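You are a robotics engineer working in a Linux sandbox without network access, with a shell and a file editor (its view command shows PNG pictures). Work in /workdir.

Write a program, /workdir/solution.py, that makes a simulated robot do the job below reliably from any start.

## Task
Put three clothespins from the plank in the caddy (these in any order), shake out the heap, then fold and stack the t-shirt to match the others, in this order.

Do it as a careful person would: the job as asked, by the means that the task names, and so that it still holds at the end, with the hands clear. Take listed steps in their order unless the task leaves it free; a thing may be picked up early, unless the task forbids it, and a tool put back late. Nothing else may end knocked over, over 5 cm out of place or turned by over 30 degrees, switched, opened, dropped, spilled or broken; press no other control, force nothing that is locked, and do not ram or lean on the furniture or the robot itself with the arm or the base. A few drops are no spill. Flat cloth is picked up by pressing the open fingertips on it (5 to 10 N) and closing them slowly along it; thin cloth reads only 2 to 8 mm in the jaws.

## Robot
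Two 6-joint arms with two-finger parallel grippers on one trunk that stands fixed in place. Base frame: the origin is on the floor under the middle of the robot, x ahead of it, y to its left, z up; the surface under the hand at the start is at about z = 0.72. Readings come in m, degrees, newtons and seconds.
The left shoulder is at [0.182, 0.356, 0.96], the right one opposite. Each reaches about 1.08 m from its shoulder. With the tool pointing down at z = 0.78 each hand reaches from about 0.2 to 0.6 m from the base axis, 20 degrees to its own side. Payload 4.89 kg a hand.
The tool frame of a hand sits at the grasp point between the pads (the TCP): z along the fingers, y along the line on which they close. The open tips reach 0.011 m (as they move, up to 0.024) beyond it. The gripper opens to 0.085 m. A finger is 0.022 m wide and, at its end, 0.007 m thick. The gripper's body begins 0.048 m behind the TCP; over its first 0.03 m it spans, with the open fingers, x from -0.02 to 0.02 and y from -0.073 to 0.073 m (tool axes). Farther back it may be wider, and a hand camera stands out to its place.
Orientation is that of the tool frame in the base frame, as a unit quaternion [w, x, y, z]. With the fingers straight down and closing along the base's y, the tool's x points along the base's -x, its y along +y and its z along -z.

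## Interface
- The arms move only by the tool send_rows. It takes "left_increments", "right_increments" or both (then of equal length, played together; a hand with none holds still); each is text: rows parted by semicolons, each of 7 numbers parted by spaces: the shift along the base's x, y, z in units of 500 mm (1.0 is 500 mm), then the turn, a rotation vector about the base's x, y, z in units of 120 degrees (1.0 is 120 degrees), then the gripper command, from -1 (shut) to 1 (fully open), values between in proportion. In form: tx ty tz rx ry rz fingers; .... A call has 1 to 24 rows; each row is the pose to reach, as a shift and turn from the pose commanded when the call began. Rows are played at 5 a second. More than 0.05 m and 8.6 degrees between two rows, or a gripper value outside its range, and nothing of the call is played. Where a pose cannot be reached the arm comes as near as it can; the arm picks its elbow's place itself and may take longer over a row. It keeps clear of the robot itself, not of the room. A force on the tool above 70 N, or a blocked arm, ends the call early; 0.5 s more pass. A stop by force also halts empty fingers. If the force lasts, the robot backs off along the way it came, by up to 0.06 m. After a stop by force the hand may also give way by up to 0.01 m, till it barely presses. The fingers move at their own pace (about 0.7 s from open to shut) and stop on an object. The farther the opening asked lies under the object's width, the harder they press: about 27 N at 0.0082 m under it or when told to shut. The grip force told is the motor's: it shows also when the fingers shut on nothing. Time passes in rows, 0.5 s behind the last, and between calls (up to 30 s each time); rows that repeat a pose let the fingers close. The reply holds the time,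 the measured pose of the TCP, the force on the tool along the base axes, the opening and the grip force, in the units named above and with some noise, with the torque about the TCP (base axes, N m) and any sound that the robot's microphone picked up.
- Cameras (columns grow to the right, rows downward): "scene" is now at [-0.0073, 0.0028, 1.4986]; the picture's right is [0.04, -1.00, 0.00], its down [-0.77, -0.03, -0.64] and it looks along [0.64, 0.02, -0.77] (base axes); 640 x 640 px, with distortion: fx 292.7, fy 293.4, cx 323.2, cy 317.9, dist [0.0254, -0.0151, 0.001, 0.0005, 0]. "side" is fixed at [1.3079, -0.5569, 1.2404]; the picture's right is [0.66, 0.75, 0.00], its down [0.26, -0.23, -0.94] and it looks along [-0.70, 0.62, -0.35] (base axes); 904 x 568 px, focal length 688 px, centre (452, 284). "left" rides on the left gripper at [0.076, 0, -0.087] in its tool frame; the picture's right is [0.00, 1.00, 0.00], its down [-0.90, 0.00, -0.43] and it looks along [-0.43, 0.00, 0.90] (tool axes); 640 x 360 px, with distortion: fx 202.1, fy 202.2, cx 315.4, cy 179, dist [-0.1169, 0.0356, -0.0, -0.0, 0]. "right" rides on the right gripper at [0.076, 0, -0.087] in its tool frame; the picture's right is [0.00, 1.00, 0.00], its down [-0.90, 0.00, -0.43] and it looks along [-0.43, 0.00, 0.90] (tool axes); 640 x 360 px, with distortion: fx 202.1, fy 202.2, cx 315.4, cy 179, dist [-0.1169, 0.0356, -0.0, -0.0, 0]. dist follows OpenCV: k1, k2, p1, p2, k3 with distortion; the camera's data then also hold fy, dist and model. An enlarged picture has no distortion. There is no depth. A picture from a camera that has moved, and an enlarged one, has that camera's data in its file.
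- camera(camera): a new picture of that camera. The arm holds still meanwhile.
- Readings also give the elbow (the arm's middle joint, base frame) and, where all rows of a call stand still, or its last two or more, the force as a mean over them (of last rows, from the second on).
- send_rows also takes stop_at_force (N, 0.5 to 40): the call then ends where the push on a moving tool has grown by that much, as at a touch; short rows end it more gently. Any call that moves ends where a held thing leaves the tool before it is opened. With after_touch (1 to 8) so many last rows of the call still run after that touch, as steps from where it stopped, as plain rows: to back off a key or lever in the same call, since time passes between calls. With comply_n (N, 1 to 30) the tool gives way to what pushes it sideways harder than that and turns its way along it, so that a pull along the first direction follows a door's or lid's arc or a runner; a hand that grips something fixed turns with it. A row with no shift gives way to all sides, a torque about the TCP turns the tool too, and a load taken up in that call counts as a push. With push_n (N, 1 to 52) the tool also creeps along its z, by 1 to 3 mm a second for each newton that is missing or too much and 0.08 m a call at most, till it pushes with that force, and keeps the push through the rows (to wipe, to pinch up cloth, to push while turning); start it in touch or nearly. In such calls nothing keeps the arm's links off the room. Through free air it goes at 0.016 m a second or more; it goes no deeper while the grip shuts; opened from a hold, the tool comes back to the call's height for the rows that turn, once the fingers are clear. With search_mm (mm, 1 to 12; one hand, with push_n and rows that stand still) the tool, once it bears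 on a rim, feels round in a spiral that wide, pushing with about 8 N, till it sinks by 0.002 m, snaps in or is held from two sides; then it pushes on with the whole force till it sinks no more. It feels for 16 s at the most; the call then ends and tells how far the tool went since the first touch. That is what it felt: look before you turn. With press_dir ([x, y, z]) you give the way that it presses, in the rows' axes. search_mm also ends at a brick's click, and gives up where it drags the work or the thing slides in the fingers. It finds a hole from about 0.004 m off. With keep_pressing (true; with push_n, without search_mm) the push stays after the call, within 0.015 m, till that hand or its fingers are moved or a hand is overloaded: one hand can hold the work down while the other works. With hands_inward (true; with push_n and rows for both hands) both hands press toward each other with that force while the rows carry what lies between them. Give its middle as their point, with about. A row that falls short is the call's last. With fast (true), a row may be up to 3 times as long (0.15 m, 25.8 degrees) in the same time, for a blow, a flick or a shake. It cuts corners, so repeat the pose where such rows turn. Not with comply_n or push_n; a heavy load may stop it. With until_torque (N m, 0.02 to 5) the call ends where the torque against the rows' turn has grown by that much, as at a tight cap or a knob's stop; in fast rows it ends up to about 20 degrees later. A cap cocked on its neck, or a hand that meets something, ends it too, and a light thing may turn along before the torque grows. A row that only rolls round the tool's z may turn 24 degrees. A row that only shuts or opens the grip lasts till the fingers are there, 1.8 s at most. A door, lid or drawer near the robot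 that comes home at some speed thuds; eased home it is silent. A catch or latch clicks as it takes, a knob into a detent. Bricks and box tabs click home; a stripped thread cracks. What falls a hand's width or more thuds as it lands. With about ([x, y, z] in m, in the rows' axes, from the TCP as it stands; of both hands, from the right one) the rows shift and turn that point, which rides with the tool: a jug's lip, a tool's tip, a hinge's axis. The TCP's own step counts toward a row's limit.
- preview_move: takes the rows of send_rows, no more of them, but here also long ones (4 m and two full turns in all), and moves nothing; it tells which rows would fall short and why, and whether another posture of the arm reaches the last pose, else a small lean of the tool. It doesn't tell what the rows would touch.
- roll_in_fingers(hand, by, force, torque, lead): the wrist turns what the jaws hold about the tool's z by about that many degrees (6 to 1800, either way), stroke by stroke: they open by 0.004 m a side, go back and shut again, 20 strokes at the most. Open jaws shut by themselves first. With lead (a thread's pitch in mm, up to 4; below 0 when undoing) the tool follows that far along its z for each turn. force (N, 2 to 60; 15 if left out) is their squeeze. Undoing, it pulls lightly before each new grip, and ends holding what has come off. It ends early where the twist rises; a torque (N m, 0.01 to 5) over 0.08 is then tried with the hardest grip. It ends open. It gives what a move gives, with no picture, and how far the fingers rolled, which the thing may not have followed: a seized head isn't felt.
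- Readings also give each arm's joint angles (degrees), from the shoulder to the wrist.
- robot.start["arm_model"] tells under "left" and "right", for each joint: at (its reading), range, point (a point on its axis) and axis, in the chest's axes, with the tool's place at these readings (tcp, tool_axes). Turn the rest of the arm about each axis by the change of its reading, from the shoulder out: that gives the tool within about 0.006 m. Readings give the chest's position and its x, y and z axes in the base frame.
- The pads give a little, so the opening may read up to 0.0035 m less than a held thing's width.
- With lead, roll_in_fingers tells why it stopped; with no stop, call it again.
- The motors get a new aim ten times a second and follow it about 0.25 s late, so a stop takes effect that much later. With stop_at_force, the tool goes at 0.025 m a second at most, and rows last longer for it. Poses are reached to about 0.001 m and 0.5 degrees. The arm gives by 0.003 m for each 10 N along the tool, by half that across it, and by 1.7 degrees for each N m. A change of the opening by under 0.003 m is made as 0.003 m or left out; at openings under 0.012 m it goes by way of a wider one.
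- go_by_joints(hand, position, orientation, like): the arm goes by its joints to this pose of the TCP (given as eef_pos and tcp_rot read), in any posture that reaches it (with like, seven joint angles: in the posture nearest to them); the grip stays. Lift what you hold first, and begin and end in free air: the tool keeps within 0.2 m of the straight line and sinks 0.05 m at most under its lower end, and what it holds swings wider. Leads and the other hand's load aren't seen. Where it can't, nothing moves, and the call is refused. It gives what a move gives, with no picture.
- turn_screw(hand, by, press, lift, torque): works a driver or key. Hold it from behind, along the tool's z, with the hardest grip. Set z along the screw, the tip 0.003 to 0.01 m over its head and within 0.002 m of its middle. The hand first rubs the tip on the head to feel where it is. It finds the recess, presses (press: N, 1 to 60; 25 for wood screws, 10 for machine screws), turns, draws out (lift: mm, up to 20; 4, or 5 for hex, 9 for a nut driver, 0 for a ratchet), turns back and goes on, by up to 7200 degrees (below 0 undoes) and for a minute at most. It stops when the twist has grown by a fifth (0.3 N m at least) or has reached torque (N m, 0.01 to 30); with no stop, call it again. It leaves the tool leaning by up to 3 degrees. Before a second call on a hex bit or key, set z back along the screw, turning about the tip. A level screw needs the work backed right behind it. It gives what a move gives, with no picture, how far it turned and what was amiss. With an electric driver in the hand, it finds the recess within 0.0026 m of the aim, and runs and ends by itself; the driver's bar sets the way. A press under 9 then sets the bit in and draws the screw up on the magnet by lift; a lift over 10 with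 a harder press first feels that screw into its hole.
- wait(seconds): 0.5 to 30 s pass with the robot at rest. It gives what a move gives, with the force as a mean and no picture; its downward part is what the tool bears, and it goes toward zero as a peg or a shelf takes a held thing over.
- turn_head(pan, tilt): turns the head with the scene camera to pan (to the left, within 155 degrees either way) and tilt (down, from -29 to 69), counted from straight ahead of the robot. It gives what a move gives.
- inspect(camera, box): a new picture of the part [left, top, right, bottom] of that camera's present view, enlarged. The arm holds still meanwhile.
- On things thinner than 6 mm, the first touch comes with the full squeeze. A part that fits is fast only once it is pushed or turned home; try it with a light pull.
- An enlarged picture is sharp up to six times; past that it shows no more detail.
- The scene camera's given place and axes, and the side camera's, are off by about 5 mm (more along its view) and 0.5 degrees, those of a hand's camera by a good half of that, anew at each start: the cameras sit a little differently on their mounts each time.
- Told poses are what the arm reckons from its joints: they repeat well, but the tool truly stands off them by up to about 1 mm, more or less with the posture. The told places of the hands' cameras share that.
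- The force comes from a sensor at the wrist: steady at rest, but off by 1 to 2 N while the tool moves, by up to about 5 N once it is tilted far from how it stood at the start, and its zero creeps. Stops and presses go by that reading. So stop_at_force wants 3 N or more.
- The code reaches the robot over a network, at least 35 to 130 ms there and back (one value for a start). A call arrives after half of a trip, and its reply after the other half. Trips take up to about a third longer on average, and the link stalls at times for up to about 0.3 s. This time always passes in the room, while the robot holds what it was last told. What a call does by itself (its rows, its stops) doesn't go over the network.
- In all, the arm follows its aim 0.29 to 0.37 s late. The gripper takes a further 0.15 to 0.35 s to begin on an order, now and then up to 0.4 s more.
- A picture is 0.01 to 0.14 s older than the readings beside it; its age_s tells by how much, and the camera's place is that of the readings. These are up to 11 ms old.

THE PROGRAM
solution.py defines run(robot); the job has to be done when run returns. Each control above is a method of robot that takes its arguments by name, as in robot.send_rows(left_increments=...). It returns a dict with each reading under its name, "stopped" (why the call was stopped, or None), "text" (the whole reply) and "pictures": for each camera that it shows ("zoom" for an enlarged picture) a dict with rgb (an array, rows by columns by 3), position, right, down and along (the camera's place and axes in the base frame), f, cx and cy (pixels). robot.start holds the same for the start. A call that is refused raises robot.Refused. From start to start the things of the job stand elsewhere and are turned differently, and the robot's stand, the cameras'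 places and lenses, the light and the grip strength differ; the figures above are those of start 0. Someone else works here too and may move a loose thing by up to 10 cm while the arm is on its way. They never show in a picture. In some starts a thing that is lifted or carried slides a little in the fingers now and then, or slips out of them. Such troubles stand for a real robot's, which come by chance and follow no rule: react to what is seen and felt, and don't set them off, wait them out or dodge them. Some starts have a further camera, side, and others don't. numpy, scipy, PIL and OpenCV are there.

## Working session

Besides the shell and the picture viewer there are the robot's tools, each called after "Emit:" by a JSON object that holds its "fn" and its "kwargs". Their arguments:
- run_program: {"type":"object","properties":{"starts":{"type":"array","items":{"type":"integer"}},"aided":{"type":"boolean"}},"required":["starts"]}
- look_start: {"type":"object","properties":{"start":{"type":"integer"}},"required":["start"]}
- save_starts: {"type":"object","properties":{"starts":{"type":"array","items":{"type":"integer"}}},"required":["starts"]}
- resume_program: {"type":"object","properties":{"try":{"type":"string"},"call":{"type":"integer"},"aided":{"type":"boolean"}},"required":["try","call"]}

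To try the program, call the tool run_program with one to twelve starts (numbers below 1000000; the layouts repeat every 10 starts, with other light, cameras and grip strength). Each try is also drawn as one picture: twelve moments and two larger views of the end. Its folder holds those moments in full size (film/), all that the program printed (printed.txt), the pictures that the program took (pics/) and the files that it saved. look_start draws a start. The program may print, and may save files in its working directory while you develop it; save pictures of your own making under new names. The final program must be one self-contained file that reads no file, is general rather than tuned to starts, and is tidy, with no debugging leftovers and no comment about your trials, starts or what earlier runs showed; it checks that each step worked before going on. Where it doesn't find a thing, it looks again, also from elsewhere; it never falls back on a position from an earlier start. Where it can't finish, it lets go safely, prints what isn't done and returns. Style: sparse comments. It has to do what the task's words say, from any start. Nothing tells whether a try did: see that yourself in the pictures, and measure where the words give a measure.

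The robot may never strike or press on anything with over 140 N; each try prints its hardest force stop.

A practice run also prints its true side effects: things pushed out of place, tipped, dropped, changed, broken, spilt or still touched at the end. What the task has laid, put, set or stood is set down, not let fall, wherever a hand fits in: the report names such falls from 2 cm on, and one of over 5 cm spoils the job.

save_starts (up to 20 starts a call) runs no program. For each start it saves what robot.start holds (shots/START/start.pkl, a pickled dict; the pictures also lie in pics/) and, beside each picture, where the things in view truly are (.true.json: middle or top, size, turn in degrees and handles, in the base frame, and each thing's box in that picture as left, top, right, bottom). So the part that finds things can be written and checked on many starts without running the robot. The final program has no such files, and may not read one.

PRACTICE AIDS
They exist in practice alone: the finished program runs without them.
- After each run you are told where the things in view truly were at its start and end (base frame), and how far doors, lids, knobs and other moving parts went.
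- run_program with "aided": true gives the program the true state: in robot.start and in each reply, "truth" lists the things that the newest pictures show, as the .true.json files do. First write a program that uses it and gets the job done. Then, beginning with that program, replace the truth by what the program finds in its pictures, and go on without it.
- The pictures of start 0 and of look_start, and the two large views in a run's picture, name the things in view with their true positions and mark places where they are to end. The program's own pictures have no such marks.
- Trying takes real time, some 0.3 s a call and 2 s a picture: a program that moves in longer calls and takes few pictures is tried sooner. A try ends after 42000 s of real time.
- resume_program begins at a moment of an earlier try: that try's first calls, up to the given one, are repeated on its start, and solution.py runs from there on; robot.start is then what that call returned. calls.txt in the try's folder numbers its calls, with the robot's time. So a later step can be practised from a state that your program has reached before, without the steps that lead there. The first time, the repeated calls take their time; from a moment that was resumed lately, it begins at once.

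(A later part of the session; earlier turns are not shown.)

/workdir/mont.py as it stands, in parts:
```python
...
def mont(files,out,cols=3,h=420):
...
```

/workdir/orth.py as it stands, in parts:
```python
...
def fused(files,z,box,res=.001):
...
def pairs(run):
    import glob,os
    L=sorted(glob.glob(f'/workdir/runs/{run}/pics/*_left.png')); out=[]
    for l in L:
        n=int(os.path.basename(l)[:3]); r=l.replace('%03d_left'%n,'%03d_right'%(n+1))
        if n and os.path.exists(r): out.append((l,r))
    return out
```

```bash
cd /workdir; cat src/e_fold.py; cat src/x_debug.py; cat src/z_exp7.py; cat mk.sh; cat lib.py orth.py mont.py; ls runs
```

```text
NECK = 0.158
class Fold(Shirt):
    def see(self, hands, z=TABLE_Z + 0.004):
        mask, ink = False, 0.0
        for hand in hands:
            colours = self.grid.warp(self.rig.picture(hand), z)
            seen = cloth_mask(colours) & self.free
            mask, ink = mask | seen, np.maximum(ink, ink_of(colours, seen, self.grid.cell))
        parts = blobs(mask, 400)
        if not parts:
            raise Trouble('the shirt is not in sight')
        self.points = self.grid.xy[parts[0]]
        self.chest, self.ink = find_print(ink * parts[0], self.grid, self.points.mean(0))
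        return self.points

    def lay_across(self, width, way):
        rig = self.rig
        across = toward(90 - self.side * way * 13)
        ahead = -way * left_of(across)
        corner = np.array([self.near + (0.57 if way > 0 else 0.17), self.middle - self.side * 0.31])
        last = corner + self.side * width / 2 * across
        yaws = {h: rig.nearest_yaw(h, heading(across), last) for h in HANDS}
        first = last - 0.64 * ahead
        rig.move(self.pair(first, across, width, 1.36, yaws, pace=CARRY), self.pair(first, across, width, 1.3),
                 self.pair(last - 0.46 * ahead, across, width, 1.19, pace=0.06),
                 self.pair(last, across, width, TABLE_Z + 0.03, pace=0.06))
        self.overview(np.array([self.near + 0.37, self.middle]), toward(0), *self.let_go(HANDS))

    def ridge(self, spots, closing, jaw, depth=0.002, pitch=None):
        rig, poses = self.rig, {}
        for hand, xy in spots.items():
            poses[hand], cost = grip_pose(hand, xy, TABLE_Z - depth, np.array([closing[hand]]), np.zeros(1), *([(pitch[hand],)] if pitch else []))
        def leg(up, gap, **options):
            return {h: to(p[:2], p[2] + up, p[3], p[4:6], gap) for h, p in poses.items()} | options
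        rig.move(leg(0.09, jaw), leg(0.045, jaw), leg(0.018, jaw), leg(0.006, jaw), leg(0, jaw, rows=2),
                 leg(0, 0.65 * jaw), leg(0, 0.3 * jaw), leg(0.001, 0.01), leg(0.001, 0), leg(0.001, 0))
        return all(rig.holds(hand) for hand in spots)

    def take_fold_line(self, way, jaw=0.045):
        f = self.chest
        s = np.sign(left_of(f.along)[0] * way)
        local = f.local(self.points)
        line = local[np.abs(local[:, 1] - s * 0.143) < 0.012, 0]
        ends = sorted([f.at(line.min() + 0.018, s * 0.143), f.at(line.max() - 0.016, s * 0.143)], key=lambda p: -p[1])
        across = unit(ends[0] - ends[1])
        log('ends', ends)
        return self.ridge(dict(zip(HANDS, ends)), {h: heading(across) - 90 - 90 * k for h, k in SIDE.items()}, jaw)

    def drape(self, way, h0=0.305, x=0.53, more=0.04):
        rig = self.rig
        across, ahead = np.array([0.0, 1.0]), np.array([way, 0.0])
        width = self.span()
        yaws = {h: -90 * k for h, k in SIDE.items()}
        centre = np.array([x, self.middle - self.side * 0.0])
        def at(u, z, **options):
            return self.pair(centre + u * ahead, across, width, TABLE_Z + z, yaws, **options)
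        rig.move({h: to(z=TABLE_Z + 0.06) for h in HANDS} | {'pace': 0.03}, at(0.16, 0.66, pace=CARRY),
                 *self.shake(lambda z: at(0.16, z), 0.66, 0.06))
        width += more
        rig.move(at(0.16, 0.66, rows=2), at(0.16, 0.66))
        self.peek('hang')
        rig.move(at(0.16, 0.56), at(-0.08, h0 + 0.03, pace=LAY), at(-0.17, h0, pace=0.035), at(-0.14, h0 - 0.005))
        self.peek('turn')
        last = at(0.135, 0.022, pace=0.035)
        for h in HANDS:
            last[h][4:6] = -45 * ahead
        rig.move(last, {h: to() for h in HANDS})
        self.peek('laid')
        self.overview(centre, toward(0), *self.withdraw(), z=TABLE_Z + 0.01)

    def withdraw(self, gap=0.025):
        rig = self.rig
        back = {h: rig.pose[h][:3] - 0.05 * finger_axis(rig.sent[h][4:6]) for h in HANDS}
        return [{h: to(gap=gap) for h in HANDS}, {h: to(back[h][:2], back[h][2]) for h in HANDS} | {'pace': 0.025},
                {h: to(z=back[h][2] + 0.06) for h in HANDS}]

    def take_cross_line(self, jaw=0.05):
        f = self.chest
        local = f.local(self.points)
        ahead = local[np.abs(local[:, 1]) < 0.1, 0].min() + 0.365
        sides = outline(local, ahead)
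        log('sides', sides, [outline(local, a) for a in (-0.08, 0.05, 0.3, 0.4)])
        spots = {'left': f.at(ahead, sides[1] - 0.018), 'right': f.at(ahead, sides[0] + 0.018)}
        return self.ridge(spots, {h: heading(f.along) - 90 for h in HANDS}, jaw, pitch={'left': 17, 'right': -10})

    def put(self, pile, top, more=0.01):
        rig = self.rig
        width, across = self.span() + more, left_of(pile.along)
        yaws = {h: heading(pile.along) - 90 for h in HANDS}
        def at(u, z, **options):
            leg = self.pair(pile.at(u), across, width, top + z, yaws, **options)
            for h, s in SIDE.items():
                leg[h][4:6] = -s * 14 * across
            return leg
        rig.move({h: to(z=TABLE_Z + 0.06) for h in HANDS} | {'pace': 0.03}, {h: to(z=TABLE_Z + 0.42) for h in HANDS} | {'pace': LAY})
        rig.move(at(-0.186, 0.42, pace=LAY, rows=8), at(-0.186, 0.42, rows=2))
        self.peek('turned')
        last = at(0.17, 0.025, pace=0.035)
        for h in HANDS:
            last[h][4:6] -= 45 * pile.along
        rig.move(at(-0.186, 0.36, pace=0.035), last, {h: to() for h in HANDS})
        self.overview(pile.centre, toward(0), *self.withdraw(0.035), z=top + 0.015, height=0.33)
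import time
def log(*a):
    with open('log.txt','a') as f: print(*a,file=f)
np.set_printoptions(precision=3,suppress=True,linewidth=200)
class Timed:
    def __init__(s,r): s.r=r; s.start=r.start; s.Refused=r.Refused; s.t=r.start.get('time_s',0); s.n=0; s.truth=r.start.get('truth',[]); s.k=0
    def __getattr__(s,k):
        def f(**kw):
            t=time.time(); o=getattr(s.r,k)(**kw); s.n+=1
            T=o.get('time_s',s.t); x=''
            if 'truth' in o and k in('camera','inspect'): s.truth=o['truth']
            if k=='send_rows':
                n=max(len(v.split(';')) for q,v in kw.items() if q.endswith('increments'))
                x='rows %d '%n+' '.join('%s %s F%s g%.4f/%.0f'%(h[0],np.array(o[h+'_eef_pos']),np.array(o[h+'_force']),o[h+'_finger_gap'],o[h+'_gripper_force']) for h in HANDS if h+'_increments' in kw)
                if o['stopped']: x+=' STOP '+o['stopped']
                tx=o.get('text','')
                for l in tx.split('\n'):
                    if any(w in l for w in('short','sound','heard','slow','nearest')): x+=' | '+l[:200]
            log('  [%d %s w%.0f t%.1f+%.1f] %s'%(s.n,k[:4],time.time()-t,s.t,T-s.t,x)); s.t=T
            return o
        return f
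def shirt_truth(r):
    for t in r.truth:
        if t['name']=='orange t-shirt': log('   truth',{k:v for k,v in t.items() if k not in('name','box')})
def snap(rig,tag,pts,cam='scene'):
    r=rig.robot; c=rig.picture(cam); uv=project(c,np.array(pts,float)); h,w=c['rgb'].shape[:2]
    lo=np.clip(uv.min(0)-5,0,[w-20,h-20]); hi=np.clip(uv.max(0)+5,20,[w,h])
    z=r.inspect(camera=cam,box=[int(lo[0]),int(lo[1]),int(hi[0]),int(hi[1])])['pictures']['zoom']
    r.k+=1; cv2.imwrite('d%02d_%s.jpg'%(r.k,tag),z['rgb'][...,::-1]); log('snap',r.k,tag); shirt_truth(r)
def trace(cls,*names):
    for n in names:
        def mk(n,f):
            def g(self,*a,**k):
                log('>',n,*[x for x in a if not callable(x) and not isinstance(x,Box)],k or ''); o=f(self,*a,**k)
                if o is not None: log('<',n,[vars(x) if isinstance(x,Box) else x for x in o] if isinstance(o,tuple) else o)
                return o
            return g
        setattr(cls,n,mk(n,getattr(cls,n)))
def debug_see(Shirt):
    see=Shirt.see; pic=Rig.picture; keep=[]
    def picture(self,c):
        p=pic(self,c); keep.append(p); return p
    Rig.picture=picture
    def see2(self,hands,z=TABLE_Z+0.004):
        keep.clear()
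        try: return see(self,hands,z)
        finally:
            r=self.rig.robot; ims=[]
            if self.points is not None:
                m=np.zeros(self.grid.xy.shape[:2],np.uint8); ij=np.round((self.points-self.grid.xy[0,0])/self.grid.cell).astype(int).clip(0,np.array(m.shape)-1); m[ij[:,0],ij[:,1]]=1
                cs,_=cv2.findContours(m,cv2.RETR_LIST,cv2.CHAIN_APPROX_NONE)
                for p in keep:
                    im=self.grid.warp(p,z).astype(np.uint8)[...,::-1].copy(); cv2.drawContours(im,cs,-1,(0,160,0),1); im=im[::-1,::-1]
                    ims.append(im[:,-290:] if self.side<0 else im[:,:290])
                r.k+=1
                if ims: cv2.imwrite('d%02d_see.jpg'%r.k,np.vstack(ims))
                log('see',r.k,hands,'area %.3f ink %.5f'%(len(self.points)*self.grid.cell**2,self.ink)); shirt_truth(r)
    Shirt.see=see2
# heap, near, end, caddy, plank, pile
LAYOUTS={0:((.668,-.204),.31,-.39,(.521,.262,-140),(.85,.435,0),(.933,.692,4)),1:((.589,-.317),.21,-.5,(.489,.235,23),(.759,.293,-1),(.838,.592,0)),
2:((.626,-.714),.25,-.85,(.59,-.027,172),(.766,-.028,0),(.851,.253,4)),3:((.785,.112),.255,.31,(.655,-.36,-108),(.545,-.52,0),(.508,-.81,183)),
4:((.687,-.353),.3,-.5,(.762,.195,64),(.86,.295,-4),(.925,.583,1)),5:((.586,-.268),.3,-.46,(.701,.299,126),(.85,.375,0),(.93,.63,0)),
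6:((.784,.017),.26,.2,(.835,-.808,100),(.581,-.614,1),(.474,-.88,181)),7:((.627,-.486),.26,-.65,(.48,.06,-13),(.81,.16,5),(.84,.44,7)),
8:((.693,-.237),.31,-.39,(.458,.45,-15),(.834,.417,-6),(.917,.71,1)),9:((.596,-.39),.22,-.5,(.617,.219,-69),(.764,.318,-7),(.812,.601,8))}
class Known:
    def __init__(s,k):
        h,n,e,c,p,q=LAYOUTS[k]; s.k=k; s.heap=np.array(h); s.table=Box((n+.415,e-np.sign(e)*.645),(1,0),.83,1.29)
        s.caddy=Box(c[:2],toward(c[2]),.13,.14); s.plank=Box(p[:2],toward(p[2]),.32,.15); s.pile=Box(q[:2],toward(q[2]),.372,.286); s.plank_z=.734; s.pile_z=.773
def layout(robot):
    c=[t for t in robot.start['truth'] if t['name']=='orange t-shirt'][0]['centre']
    return min(LAYOUTS,key=lambda k:np.hypot(*(np.array(LAYOUTS[k][0])-c[:2])))
def ticket():
    import os
    for i in range(99):
        try: os.mkdir('/tmp/ticket/%d'%i); return i
        except FileExistsError: pass
def board_test(robot):
    k=layout(robot); robot=Timed(robot); rig=Rig(robot); scene=Known(k); h='left'; P=scene.pile
    def top(tag):
        rig.move({h:to(z=0.95)},{h:to(P.at(-0.1,-0.08),1.15,0,(0,0),OPEN)})
        p=rig.picture(h); g=Grid(Box(P.at(-0.12,-0.1),(1,0),.75,.8),0.001); cv2.imwrite(tag+'.jpg',g.warp(p,0.735).astype(np.uint8)[::-1,::-1,::-1])
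        for t in robot.truth:
            if 'fold' in t['name'] or t['name'] in('plank','shirt board'): log('  ',t)
    def press(xy,z,yaw,gap,n):
        rig.move({h:to(xy,z+0.1,yaw,(0,0),gap)},{h:to(z=z+0.008),'pace':0.03})
        log('touch',rig.move({h:to(z=z-0.03),'pace':0.005},touch=4),rig.force(h),rig.pose[h])
        rig.move({h:to(z=rig.pose[h][2]-n*0.0003),'rows':2},{h:to()}); log('pressed',rig.force(h))
    def drag(d,turn=0,n=2):
        for i in range(n):
            rig.move({h:to(rig.pose[h][:2]+np.array(d)/n,yaw=rig.pose[h][3]+turn/n),'pace':0.02}); log('drag',rig.force(h),rig.read[h+'_moment'])
    if k==9:
        B=Box((.804,.604),toward(7),.37,.30)
        press(P.at(-0.02),.773,8,.08,30); drag(-0.04*P.along); top('t1')
        press(P.at(-0.06),.773,8,.08,10); drag(0.09*P.along); top('t2')
        press(B.at(-.168),.734,7,.08,28); drag(-0.15*B.along,n=3); top('t3')
        rig.move({h:to(B.at(-.37),.85,7,25*B.along,.08)},{h:to(z=.717),'pace':.03}); drag(0.185*B.along,n=4); drag(-.02*B.along,n=1); top('t4')
    else:
        B=Box((.83,.596),toward(-2),.37,.30)
        press(B.at(-.175,-.135),.734,0,0,25); drag(-0.1*B.along,n=3); top('t1')
        press(scene.plank.at(-0.03),.734,90,.08,14); drag((0,-.05)); drag((0,0),20); top('t2')
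def run(robot):
    if robot.start['time_s']<1: return board_test(robot)
    v=ticket(); log('variant',v)
    k=8; robot=Timed(robot); rig=Rig(robot); scene=Known(k); S=Fold(rig,scene)
    debug_see(Fold); trace(Fold,'lay_across','ridge','drape','put')
    def zone(tag,z=1.4): snap(rig,tag,[[x,y,zz] for x in (S.near+.03,.9) for y in (S.middle-.36,S.middle+.36) for zz in (TABLE_Z,z)])
    def peek(tag):
        z=max(rig.pose['left'][2],.8)
        if tag in('hang','turned','done'): zone(tag,z)
        if tag!='laid': snap(rig,tag+'_s',[[x,y,zz] for x in (S.near+.03,.8) for y in (S.middle-.33,S.middle+.33) for zz in (TABLE_Z,z)],'side')
    S.peek=peek
    try:
        S.lay_across(S.span(),1)
        S.take_fold_line(1,jaw=(.045,.06)[v%2])
        S.drape(1,more=(.035,.06)[v%2]); peek('strip')
        S.take_cross_line(jaw=(.05,.065)[v%2])
        S.put(Box((.56,0),(1,0),.372,.286),TABLE_Z,more=(.01,.025)[v%2]); rig.pose['left'][2]=.8; peek('done')
    except Trouble as e:
        log('TROUBLE',e); print(e); zone('trouble')
    print(robot.t)
#!/bin/bash
cd /workdir/src; cat "$@" > ../solution.py
import numpy as np, cv2, json, pickle
def proj(c,P):
    P=np.asarray(P,float); d=P-np.asarray(c['position'])
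    x=d@np.asarray(c['right']); y=d@np.asarray(c['down']); z=d@np.asarray(c['along'])
    z=np.where(z<1e-3,1e-3,z); x=x/z;y=y/z
    if c.get('dist') is not None:
        k1,k2,p1,p2,k3=c['dist']; r2=np.minimum(x*x+y*y,9)
        s=1+k1*r2+k2*r2**2+k3*r2**3
        x,y=x*s+2*p1*x*y+p2*(r2+2*x*x), y*s+p1*(r2+2*y*y)+2*p2*x*y
    return np.stack([c['f']*x+c['cx'],c.get('fy',c['f'])*y+c['cy']],-1)
def ortho(c,z=0.72,x0=0.1,x1=1.3,y0=-1.2,y1=1.0,res=0.0025):
    xs=np.arange(x1,x0,-res); ys=np.arange(y1,y0,-res)
    X,Y=np.meshgrid(xs,ys,indexing='ij')
    uv=proj(c,np.stack([X,Y,np.full_like(X,z)],-1)).astype(np.float32)
    return cv2.remap(c['rgb'],uv[...,0],uv[...,1],cv2.INTER_CUBIC)
def loadpic(p):
    c=json.load(open(p[:-4]+'.json')); c['rgb']=cv2.imread(p)[...,::-1].copy(); return c
def grid(im,x1=1.3,y1=1.0,res=0.0025):
    im=im.copy()
    for x in np.arange(0.2,1.31,0.2):
        r=int((x1-x)/res); cv2.line(im,(0,r),(im.shape[1],r),(0,255,255),1); cv2.putText(im,'%.1f'%x,(0,r),0,.4,(255,255,255))
    for y in np.arange(-1.2,1.01,0.2):
        r=int((y1-y)/res); cv2.line(im,(r,0),(r,im.shape[0]),(0,255,255),1); cv2.putText(im,'%.1f'%y,(r,12),0,.4,(255,255,255))
    return im
import sys; from lib import *; from mont import mont
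def fused(files,z,box,res=.001):
    x0,x1,y0,y1=box; ims=[];ws=[]
    for f in files:
        c=loadpic(f); im=ortho(c,z,x0,x1,y0,y1,res).astype(np.float32)
        xs=np.arange(x1,x0,-res); ys=np.arange(y1,y0,-res); X,Y=np.meshgrid(xs,ys,indexing='ij')
        d=np.hypot(X-c['position'][0],Y-c['position'][1]); ok=cv2.erode((im[...,0]>85).astype(np.uint8)|(cv2.morphologyEx((im[...,0]>85).astype(np.uint8),cv2.MORPH_CLOSE,np.ones((15,15),np.uint8))),np.ones((9,9),np.uint8))
        ims.append(im); ws.append(ok*10-d)
    k=np.argmax(ws,0); im=np.take_along_axis(np.array(ims),k[None,...,None],0)[0].astype(np.uint8)[...,::-1].copy()
    for x in np.arange(.1,1.3,.05):
        for y in np.arange(-1.2,1,.05): cv2.circle(im,(int(round((y1-y)/res)),int(round((x1-x)/res))),1+(abs(x*10-round(x*10))<.01 and abs(y*10-round(y*10))<.01),(255,255,255),-1)
    return im
def pairs(run):
    import glob,os
    L=sorted(glob.glob(f'/workdir/runs/{run}/pics/*_left.png')); out=[]
    for l in L:
        n=int(os.path.basename(l)[:3]); r=l.replace('%03d_left'%n,'%03d_right'%(n+1))
        if n and os.path.exists(r): out.append((l,r))
    return out
import sys,cv2,numpy as np
def mont(files,out,cols=3,h=420):
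    ims=[]
    for f in files:
        im=cv2.imread(f) if isinstance(f,str) else f
        im=cv2.resize(im,(int(im.shape[1]*h/im.shape[0]),h),interpolation=cv2.INTER_AREA)
        if isinstance(f,str): cv2.putText(im,f.split('/')[-1][:-4],(4,16),0,.55,(0,255,255),1,cv2.LINE_AA)
        ims.append(im)
    rows=[np.hstack(ims[i:i+cols]) for i in range(0,len(ims),cols)]
    W=max(r.shape[1] for r in rows)
    cv2.imwrite(out,np.vstack([np.pad(r,((0,0),(0,W-r.shape[1]),(0,0))) for r in rows]))
if __name__=='__main__':
    mont(sys.argv[3:],'v/m.jpg',int(sys.argv[1]),int(sys.argv[2]))
002_start0
003_start0
004_start0
004_start1
004_start3
004_start7
005_start0
005_start1
005_start2
005_start3
005_start4
005_start5
005_start6
005_start7
005_start8
005_start9
006_start0
006_start3
006_start7
006_start8
006_start9
007_start1
007_start9
008_start8
009_start1
009_start9
010_start8
011_start8
012_start1
012_start9
```

View /workdir/start0/pics/000_side.png

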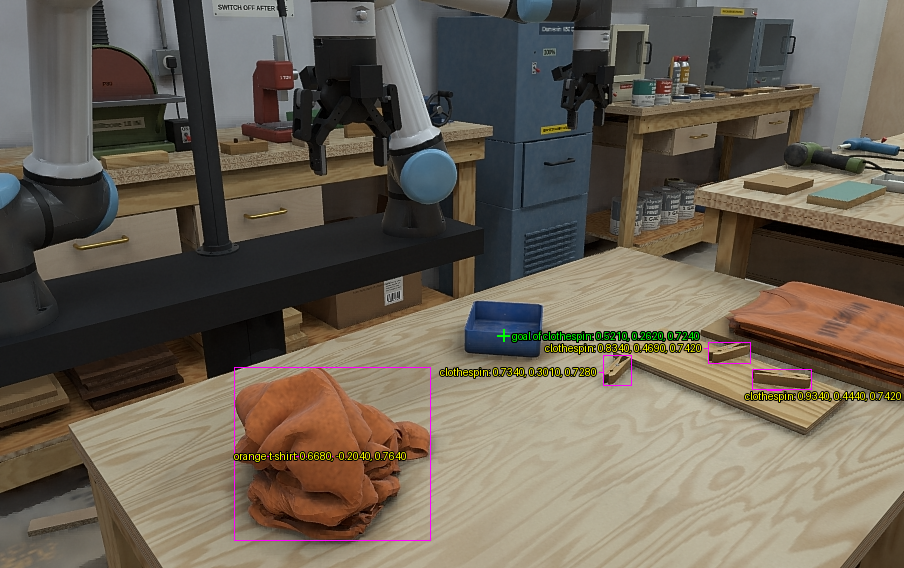

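View /workdir/start0/pics/000_scene.png

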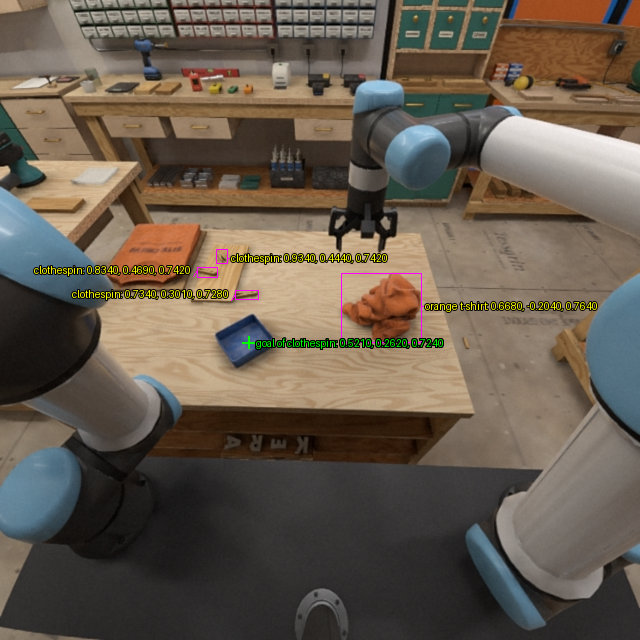

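```bash
cd /workdir; ls runs/011_start8 runs/011_start8/pics; cat runs/011_start8/log.txt | cut -c1-260; cat shots/0/pics/000_scene.true.json | head -c 3000
```

```text
runs/011_start8:
calls.txt
d01_see.jpg
d02_hang.jpg
d03_hang_s.jpg
d04_turn_s.jpg
d05_see.jpg
d06_strip_s.jpg
d07_turned.jpg
d08_turned_s.jpg
d09_see.jpg
d10_done.jpg
d11_done_s.jpg
film
film.png
log.txt
pics
printed.txt
solution.py

runs/011_start8/pics:
037_left.json
037_left.png
038_right.json
038_right.png
044_scene.json
044_scene.png
045_zoom.json
045_zoom.png
046_side.json
046_side.png
047_zoom.json
047_zoom.png
049_side.json
049_side.png
050_zoom.json
050_zoom.png
054_left.json
054_left.png
055_right.json
055_right.png
056_side.json
056_side.png
057_zoom.json
057_zoom.png
063_scene.json
063_scene.png
064_zoom.json
064_zoom.png
065_side.json
065_side.png
066_zoom.json
066_zoom.png
070_left.json
070_left.png
071_right.json
071_right.png
072_scene.json
072_scene.png
073_zoom.json
073_zoom.png
074_side.json
074_side.png
075_zoom.json
075_zoom.png
variant 1
> lay_across 0.496831339054093 1 
  [1 send w296 t61.5+6.3] rows 22 l [0.881 0.279 0.774] F[ 0.  -1.   0.5] g0.0035/36 r [ 0.987 -0.206  0.773] F[-0.5  0.4  0.4] g0.0032/7
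  [2 send w99 t67.8+3.2] rows 7 l [0.68  0.159 1.164] F[-0.3 -0.3  0.4] g0.0851/0 r [ 0.68  -0.222  1.164] F[-0.3 -0.2  1. ] g0.0851/0
  [3 came w3 t71.0+0.0] 
  [4 came w2 t71.0+0.0] 
see 1 ('left', 'right') area 0.306 ink 0.69751
   truth {'centre': [0.672, -0.043, 0.725], 'corners': [[0.456, -0.292, 0.734], [1.012, -0.22, 0.73], [0.891, 0.305, 0.726], [0.498, 0.283, 0.733]], 'top_z': 0.758, 'own_corners': [[0.897, 0.295, 0.728], [0.515, 0.275, 0.722], [0.42, -0.166, 0.721], [1.012, -0
ends [array([0.806, 0.262]), array([ 0.806, -0.295])]
> ridge {'left': array([0.806, 0.262]), 'right': array([ 0.806, -0.295])} {'left': np.float64(-89.97973042198174), 'right': np.float64(90.02026957801826)} 0.06 
  [5 send w301 t71.0+7.4] rows 13 l [0.808 0.263 0.747] F[ 0.4 -0.7  7.8] g0.0035/36 r [ 0.807 -0.295  0.747] F[-1.1 -0.1  8. ] g0.0035/36
< ridge True
> drape 1 {'more': 0.06}
  [6 send w230 t78.4+5.0] rows 16 l [0.682 0.247 1.403] F[ 0.6 -0.7  0.1] g0.0035/36 r [ 0.682 -0.31   1.403] F[-0.2  0.2 -0.2] g0.0035/36
  [7 send w96 t83.4+2.4] rows 3 l [0.683 0.277 1.403] F[ 0.5 -1.4 -0.1] g0.0035/36 r [ 0.684 -0.34   1.403] F[ 0.   1.1 -0.3] g0.0035/36
  [8 came w8 t85.8+0.0] 
  [9 insp w7 t85.8+0.0] 
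snap 2 hang
   truth {'centre': [0.689, -0.065, 1.213], 'corners': [[0.676, -0.389, 1.18], [0.681, -0.388, 1.338], [0.704, 0.288, 1.314], [0.676, 0.291, 1.327]], 'top_z': 1.403, 'own_corners': [[0.691, 0.292, 1.293], [0.683, 0.293, 1.056], [0.695, -0.23, 0.898], [0.715, -
  [10 came w7 t85.8+0.0] 
  [11 insp w7 t85.8+0.0] 
snap 3 hang_s
   truth {'centre': [0.689, -0.065, 1.213], 'corners': [[0.677, -0.389, 1.18], [0.681, -0.388, 1.338], [0.704, 0.288, 1.314], [0.676, 0.291, 1.327]], 'top_z': 1.403, 'own_corners': [[0.691, 0.292, 1.293], [0.682, 0.293, 1.056], [0.694, -0.23, 0.898], [0.716, -
  [12 send w95 t85.8+3.7] rows 12 l [0.39  0.277 1.044] F[ 0.2 -0.9 -0.3] g0.0035/36 r [ 0.39  -0.341  1.043] F[ 0.4  0.8 -0.2] g0.0035/36
  [13 came w5 t89.5+0.0] 
  [14 insp w5 t89.5+0.0] 
snap 4 turn_s
   truth {'centre': [0.409, -0.064, 0.867], 'corners': [[0.395, -0.387, 0.981], [0.604, -0.215, 0.724], [0.423, 0.298, 0.733], [0.37, 0.291, 0.832]], 'top_z': 1.043, 'own_corners': [[0.389, 0.292, 0.931], [0.417, 0.296, 0.722], [0.604, -0.215, 0.724], [0.406, 
  [15 send w116 t89.5+3.8] rows 13 l [0.682 0.277 0.759] F[-0.7  0.5 -1.1] g0.0032/36 r [ 0.682 -0.34   0.758] F[-0.1  0.8  0.4] g0.0035/36
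  [16 send w74 t93.3+3.9] rows 7 l [0.531 0.159 1.163] F[ 0.  -0.4  0.4] g0.0851/0 r [ 0.531 -0.222  1.164] F[0.  0.5 0.6] g0.0848/0
  [17 came w2 t97.2+0.0] 
  [18 came w2 t97.2+0.0] 
see 5 ('left', 'right') area 0.186 ink 0.68154
   truth {'centre': [0.54, -0.064, 0.726], 'corners': [[0.411, -0.36, 0.731], [0.692, -0.349, 0.727], [0.67, 0.296, 0.727], [0.388, 0.292, 0.731]], 'top_z': 0.757, 'own_corners': [[0.582, 0.293, 0.722], [0.424, 0.296, 0.722], [0.606, -0.216, 0.721], [0.514, -0
  [19 came w2 t97.2+0.0] 
  [20 insp w2 t97.2+0.0] 
snap 6 strip_s
   truth {'centre': [0.54, -0.064, 0.726], 'corners': [[0.411, -0.36, 0.731], [0.692, -0.349, 0.727], [0.67, 0.296, 0.727], [0.388, 0.292, 0.731]], 'top_z': 0.757, 'own_corners': [[0.582, 0.293, 0.722], [0.424, 0.296, 0.722], [0.606, -0.216, 0.721], [0.514, -0
sides [-0.13   0.149] [array([-0.151,  0.132]), array([-0.136,  0.142]), array([-0.129,  0.154]), array([-0.131,  0.157])]
> ridge {'left': array([ 0.411, -0.019]), 'right': array([ 0.654, -0.025])} {'left': np.float64(-1.4690932275116495), 'right': np.float64(-1.4690932275116495)} 0.065 {'pitch': {'left': 17, 'right': -10}}
  [21 send w398 t97.2+11.4] rows 15 l [ 0.406 -0.018  0.749] F[ 1.7 -0.4  9.1] g0.0061/17 r [ 0.66  -0.024  0.75 ] F[ 1.5 -0.9 11.5] g0.0080/19
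< ridge True
> put 0.72 {'more': 0.025}
  [22 send w119 t108.6+3.8] rows 10 l [ 0.405 -0.018  1.163] F[ 0.9 -0.2 -0.3] g0.0061/17 r [ 0.658 -0.025  1.164] F[ 0.   0.  -0.5] g0.0067/15
  [23 send w108 t112.4+2.9] rows 10 l [0.374 0.139 1.163] F[ 0.  -1.5  0. ] g0.0051/36 r [ 0.374 -0.139  1.163] F[0.4 1.8 0.5] g0.0064/13
  [24 came w6 t115.3+0.0] 
  [25 insp w6 t115.3+0.0] 
snap 7 turned
   truth {'centre': [0.372, -0.012, 0.989], 'corners': [[0.412, -0.158, 0.86], [0.423, 0.142, 0.888], [0.345, 0.14, 0.849], [0.292, -0.15, 0.844]], 'top_z': 1.167, 'own_corners': [[0.376, -0.113, 0.832], [0.397, 0.145, 0.839], [0.388, 0.073, 0.894], [0.365, -0
  [26 came w5 t115.3+0.0] 
  [27 insp w6 t115.3+0.0] 
snap 8 turned_s
   truth {'centre': [0.37, -0.011, 0.989], 'corners': [[0.413, -0.158, 0.86], [0.416, 0.142, 0.887], [0.327, 0.133, 0.846], [0.294, -0.148, 0.844]], 'top_z': 1.167, 'own_corners': [[0.377, -0.113, 0.832], [0.389, 0.145, 0.838], [0.382, 0.073, 0.893], [0.366, -
  [28 send w158 t115.3+5.0] rows 17 l [0.746 0.14  0.762] F[-1.2 -0.4 -0.1] g0.0051/36 r [ 0.746 -0.139  0.762] F[-0.6  1.9  1.4] g0.0061/12
  [29 send w73 t120.3+4.4] rows 15 l [0.56  0.19  1.073] F[-0.2 -0.3  0.2] g0.0851/0 r [ 0.56  -0.19   1.074] F[0.  0.1 0.8] g0.0851/0
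  [30 came w3 t124.7+0.0] 
  [31 came w1 t124.7+0.0] 
see 9 ('left', 'right') area 0.121 ink 0.76548
   truth {'centre': [0.587, -0.014, 0.732], 'corners': [[0.464, -0.214, 0.728], [0.752, -0.139, 0.748], [0.745, 0.146, 0.736], [0.426, 0.145, 0.725]], 'top_z': 0.76, 'own_corners': [[0.443, -0.128, 0.731], [0.458, 0.163, 0.723], [0.501, 0.072, 0.726], [0.456, 
  [32 came w2 t124.7+0.0] 
  [33 insp w3 t124.7+0.0] 
snap 10 done
   truth {'centre': [0.587, -0.014, 0.732], 'corners': [[0.464, -0.214, 0.728], [0.752, -0.139, 0.748], [0.745, 0.146, 0.736], [0.426, 0.145, 0.725]], 'top_z': 0.76, 'own_corners': [[0.443, -0.128, 0.731], [0.458, 0.163, 0.723], [0.501, 0.072, 0.726], [0.456, 
  [34 came w2 t124.7+0.0] 
  [35 insp w2 t124.7+0.0] 
snap 11 done_s
   truth {'centre': [0.587, -0.014, 0.732], 'corners': [[0.464, -0.214, 0.728], [0.752, -0.139, 0.748], [0.745, 0.146, 0.736], [0.426, 0.145, 0.725]], 'top_z': 0.76, 'own_corners': [[0.443, -0.128, 0.731], [0.458, 0.163, 0.723], [0.501, 0.072, 0.726], [0.456, 
{"time_s": 0.0, "things": [{"name": "clothespin", "centre": [0.734, 0.301, 0.728], "size": [0.08, 0.018, 0.016], "yaw": -76.0, "tilt": 0, "foot_top_z": [0.72, 0.736], "box": [235, 290, 258, 299]}, {"name": "peg tub", "top": [0.521, 0.262, 0.724], "size": [0.124, 0.134], "yaw": -140.0}, {"name": "clothespin", "centre": [0.834, 0.469, 0.742], "size": [0.08, 0.018, 0.016], "yaw": -104.0, "tilt": 0, "foot_top_z": [0.734, 0.75], "box": [197, 267, 217, 277]}, {"name": "clothespin", "centre": [0.934, 0.444, 0.742], "size": [0.08, 0.018, 0.016], "yaw": 33.0, "tilt": 0, "foot_top_z": [0.734, 0.75], "box": [216, 249, 227, 263]}, {"name": "orange t-shirt", "centre": [0.668, -0.204, 0.764], "corners": [[0.64, -0.298, 0.782], [0.779, -0.234, 0.723], [0.67, -0.043, 0.727], [0.551, -0.144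, 0.722]], "top_z": 0.865, "own_corners": [[0.751, -0.159, 0.724], [0.666, -0.226, 0.722], [0.692, -0.054, 0.732], [0.755, -0.232, 0.721]], "lies_open": 0.12, "neck": [0.554, -0.218, 0.724], "box": [341, 273, 421, 342]}]}
```

```bash
cd /workdir; python3 mont.py 3 420 runs/011_start8/d03_hang_s.jpg runs/011_start8/d06_strip_s.jpg runs/011_start8/d07_turned.jpg runs/011_start8/d08_turned_s.jpg runs/011_start8/d10_done.jpg runs/011_start8/d11_done_s.jpg; python3 -c "
from orth import *
P=pairs('011_start8'); print(P)
ims=[fused(p,0.728,(0.3,1.15,-0.45,0.4)) for p in P]
mont(ims,'v/m2.jpg',3,560)"
```

```text
[('/workdir/runs/011_start8/pics/037_left.png', '/workdir/runs/011_start8/pics/038_right.png'), ('/workdir/runs/011_start8/pics/054_left.png', '/workdir/runs/011_start8/pics/055_right.png'), ('/workdir/runs/011_start8/pics/070_left.png', '/workdir/runs/011_start8/pics/071_right.png')]
```

View /workdir/v/m.jpg

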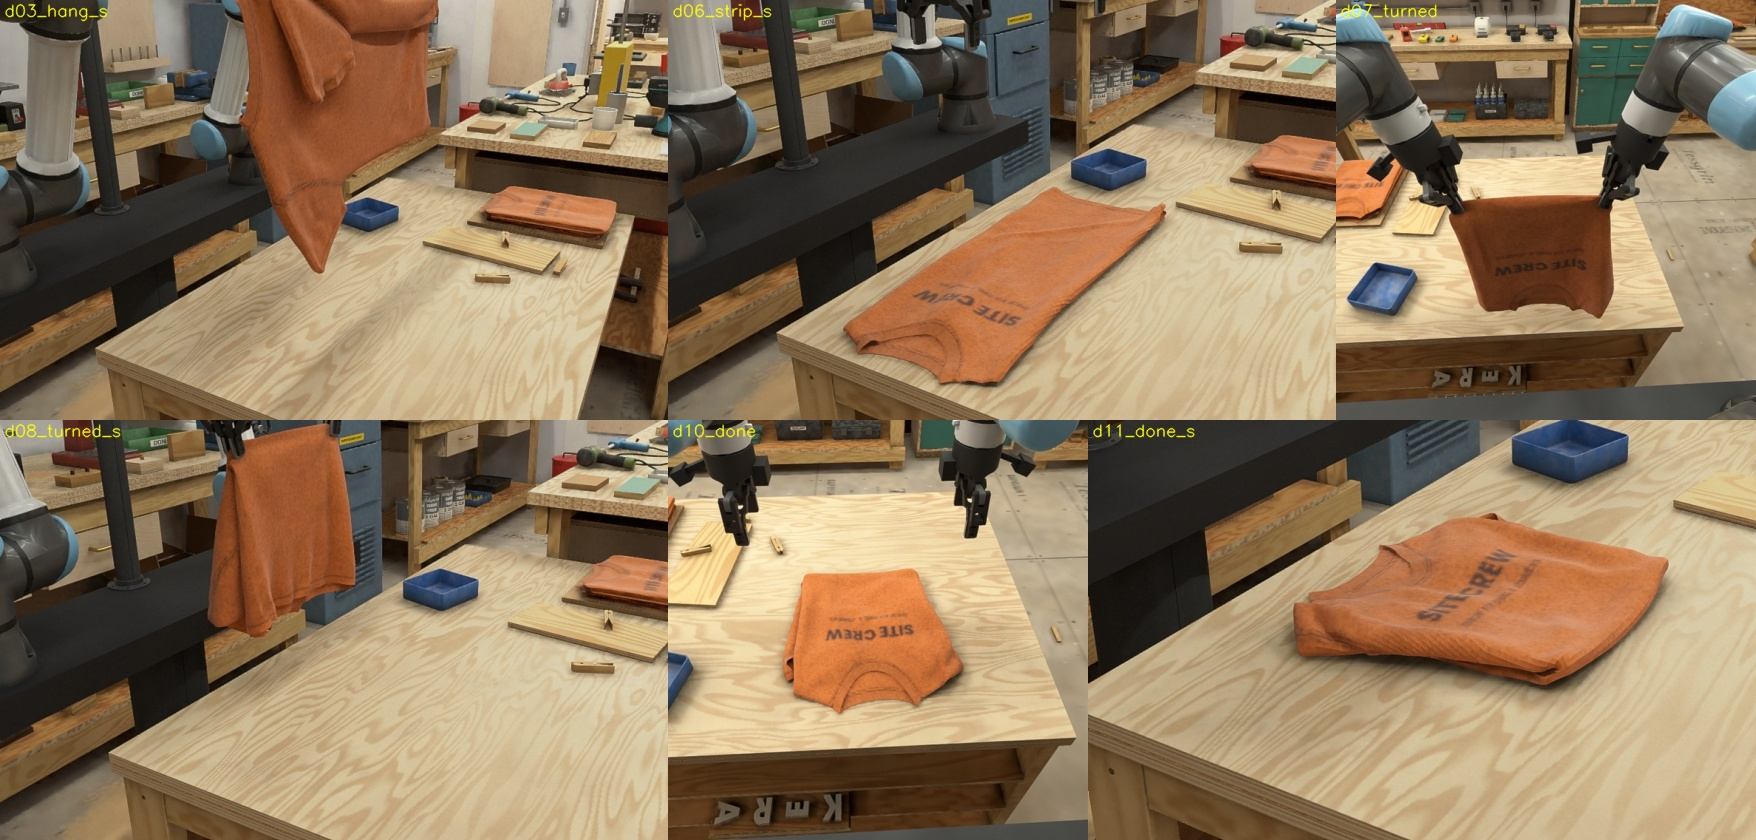

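View /workdir/v/m2.jpg

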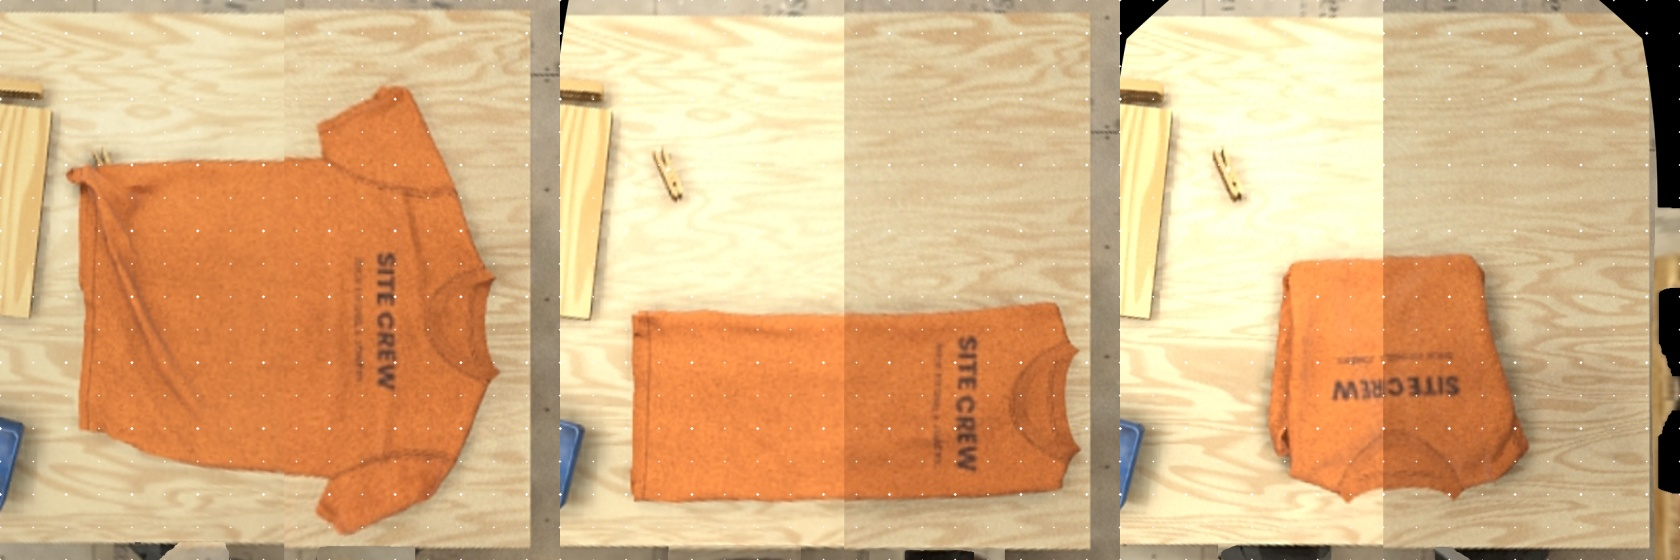

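```bash
cd /workdir; ls runs/006_start0 runs/006_start9 runs/006_start7; sed -n 130,150p src/d_shirt.py; cat src/z_exp4.py; cat mock2.py
```

```text
runs/006_start0:
calls.txt
d01_see.jpg
d02_see.jpg
d03_taut.jpg
d04_see.jpg
d05_taut.jpg
d06_see.jpg
d07_side.jpg
d08_see.jpg
d09_flat.jpg
d10_see.jpg
d11_flat.jpg
d12_see.jpg
d13_see.jpg
d14_strip.jpg
d15_see.jpg
d16_folded.jpg
d17_carry.jpg
d18_laid.jpg
d19_done.jpg
d99_top.jpg
film
film.png
log.txt
pics
printed.txt
solution.py

runs/006_start7:
calls.txt
d01_see.jpg
d02_see.jpg
d03_taut.jpg
d04_see.jpg
d05_taut.jpg
d06_see.jpg
d07_side.jpg
d08_trouble.jpg
film
film.png
log.txt
pics
printed.txt
solution.py

runs/006_start9:
calls.txt
d01_see.jpg
d02_see.jpg
d03_taut.jpg
d04_see.jpg
d05_taut.jpg
d06_see.jpg
d07_side.jpg
d08_see.jpg
d09_trouble.jpg
film
film.png
log.txt
pics
printed.txt
solution.py
        return {hand: to(centre + s * width / 2 * across, z, yaws and yaws[hand], (0, 0)) for hand, s in SIDE.items()} | options

    def span(self):
        return norm(self.rig.pose['left'][:3] - self.rig.pose['right'][:3])

    def tauten(self, centre, across, z, width, most):
        """Draws the hands apart until the cloth between them is just taut; gives that width."""
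        def tension():
            return (self.rig.force('right') - self.rig.force('left'))[:2] @ across / 2

        slack, step = tension(), 0.05
        while width < most:
            width, step = width + step, 0.03
            self.rig.move(self.pair(centre, across, width, z, rows=2))
            pull = tension() - slack
            if pull > 1.2:
                return width - min(max(pull - 2.5, 0) / 150, 0.04)
        return width

    @staticmethod
    def shake(leg, z, stroke=0.08):
def run(robot):
    k=layout(robot); robot=Timed(robot); rig=Rig(robot); scene=Known(k); S=Shirt(rig,scene)
    log('layout',k,'spot',vars(S.spot))
    debug_see(); trace(Shirt,'hang_up','open_diagonal','lay_by_side','lay_by_hem','flat_frame','fold_in','fold_up','stack','pinch','tauten','front_shows','hem_corners')
    def zone(tag,z=1.4): snap(rig,tag,[[x,y,zz] for x in (S.near+.03,1.05) for y in (S.middle-.42,S.middle+.42) for zz in (TABLE_Z,z)])
    def pile(tag): snap(rig,tag,[[*c,zz] for c in scene.pile.corners() for zz in (0.68,1.25 if tag=='carry' else .9)])
    t=Shirt.tauten
    def t2(self,*a):
        w=t(self,*a); zone('taut'); return w
    Shirt.tauten=t2
    if k in (3,7): Shirt.fold_order=lambda self,a,b:(b,a,b,a)
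    mv=Rig.move; st={'n':None}
    def move(self,*a,**kw):
        o=mv(self,*a,**kw)
        if st['n'] is not None and self.holds(S.inner):
            st['n']+=1
            if st['n']==2: pile('carry')
            if st['n']==3: pile('laid')
        return o
    Rig.move=move
    robot.turn_head(pan=float(heading(np.array([0.65,S.middle]))),tilt=42.)
    rig.move({S.inner:to((0.45,S.limit-S.side*0.3),1.1)})
    try:
        S.hang_up(); S.open_diagonal(); S.lay_by_side(); zone('side',.8)
        S.lay_by_hem(); zone('flat',.8)
        frame,score=S.flat_frame()
        if frame.length<0.62: S.lay_by_hem(); zone('flat',.8); frame,score=S.flat_frame()
        S.fold_sides(frame); zone('strip',.8)
        S.fold_up(frame); zone('folded',.8)
        robot.turn_head(pan=float(heading(scene.pile.centre))*0.7,tilt=42.)
        st['n']=0; S.stack(frame); st['n']=None; pile('done')
        p=rig.picture(S.inner); g=Grid(scene.pile,0.001,0.08); cv2.imwrite('d99_top.jpg',g.warp(p,0.785).astype(np.uint8)[::-1,::-1,::-1])
    except Trouble as e:
        log('TROUBLE',e); print(e); zone('trouble')
    print(robot.t)
from mock import *
os.makedirs('/tmp/mock',exist_ok=True); os.chdir('/tmp/mock'); os.system('rm -f /tmp/mock/*'); m=load(); R=Mock('8')
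R.st['left_eef_pos']=[.587,.177,1.424]; R.st['right_eef_pos']=[.811,-.263,1.419]
for h,y in (('left',-62),('right',118)):
    q=m.rotation(m.to((0,0),0,y,(0,0),0)).as_quat(); R.st[h+'_tcp_rot']=[q[3],*q[:3]]; R.st[h+'_gripper_force']=20
R.start.update(R.st); n=[0]
def see(self,hands,z=0):
    n[0]+=1; c=(.64,-.03) if n[0]==1 else (.53,-.03); B=m.Box(c,(0,1),.62,.475 if n[0]==1 else .286); g=self.grid
    self.points=g.xy[B.distance(g.xy)<0]; self.chest=m.Box(B.at(-.15),B.along,0,0); self.ink=.6; return self.points
m.Fold.see=see; m.run(R); print(open('log.txt').read()[:6000])
```

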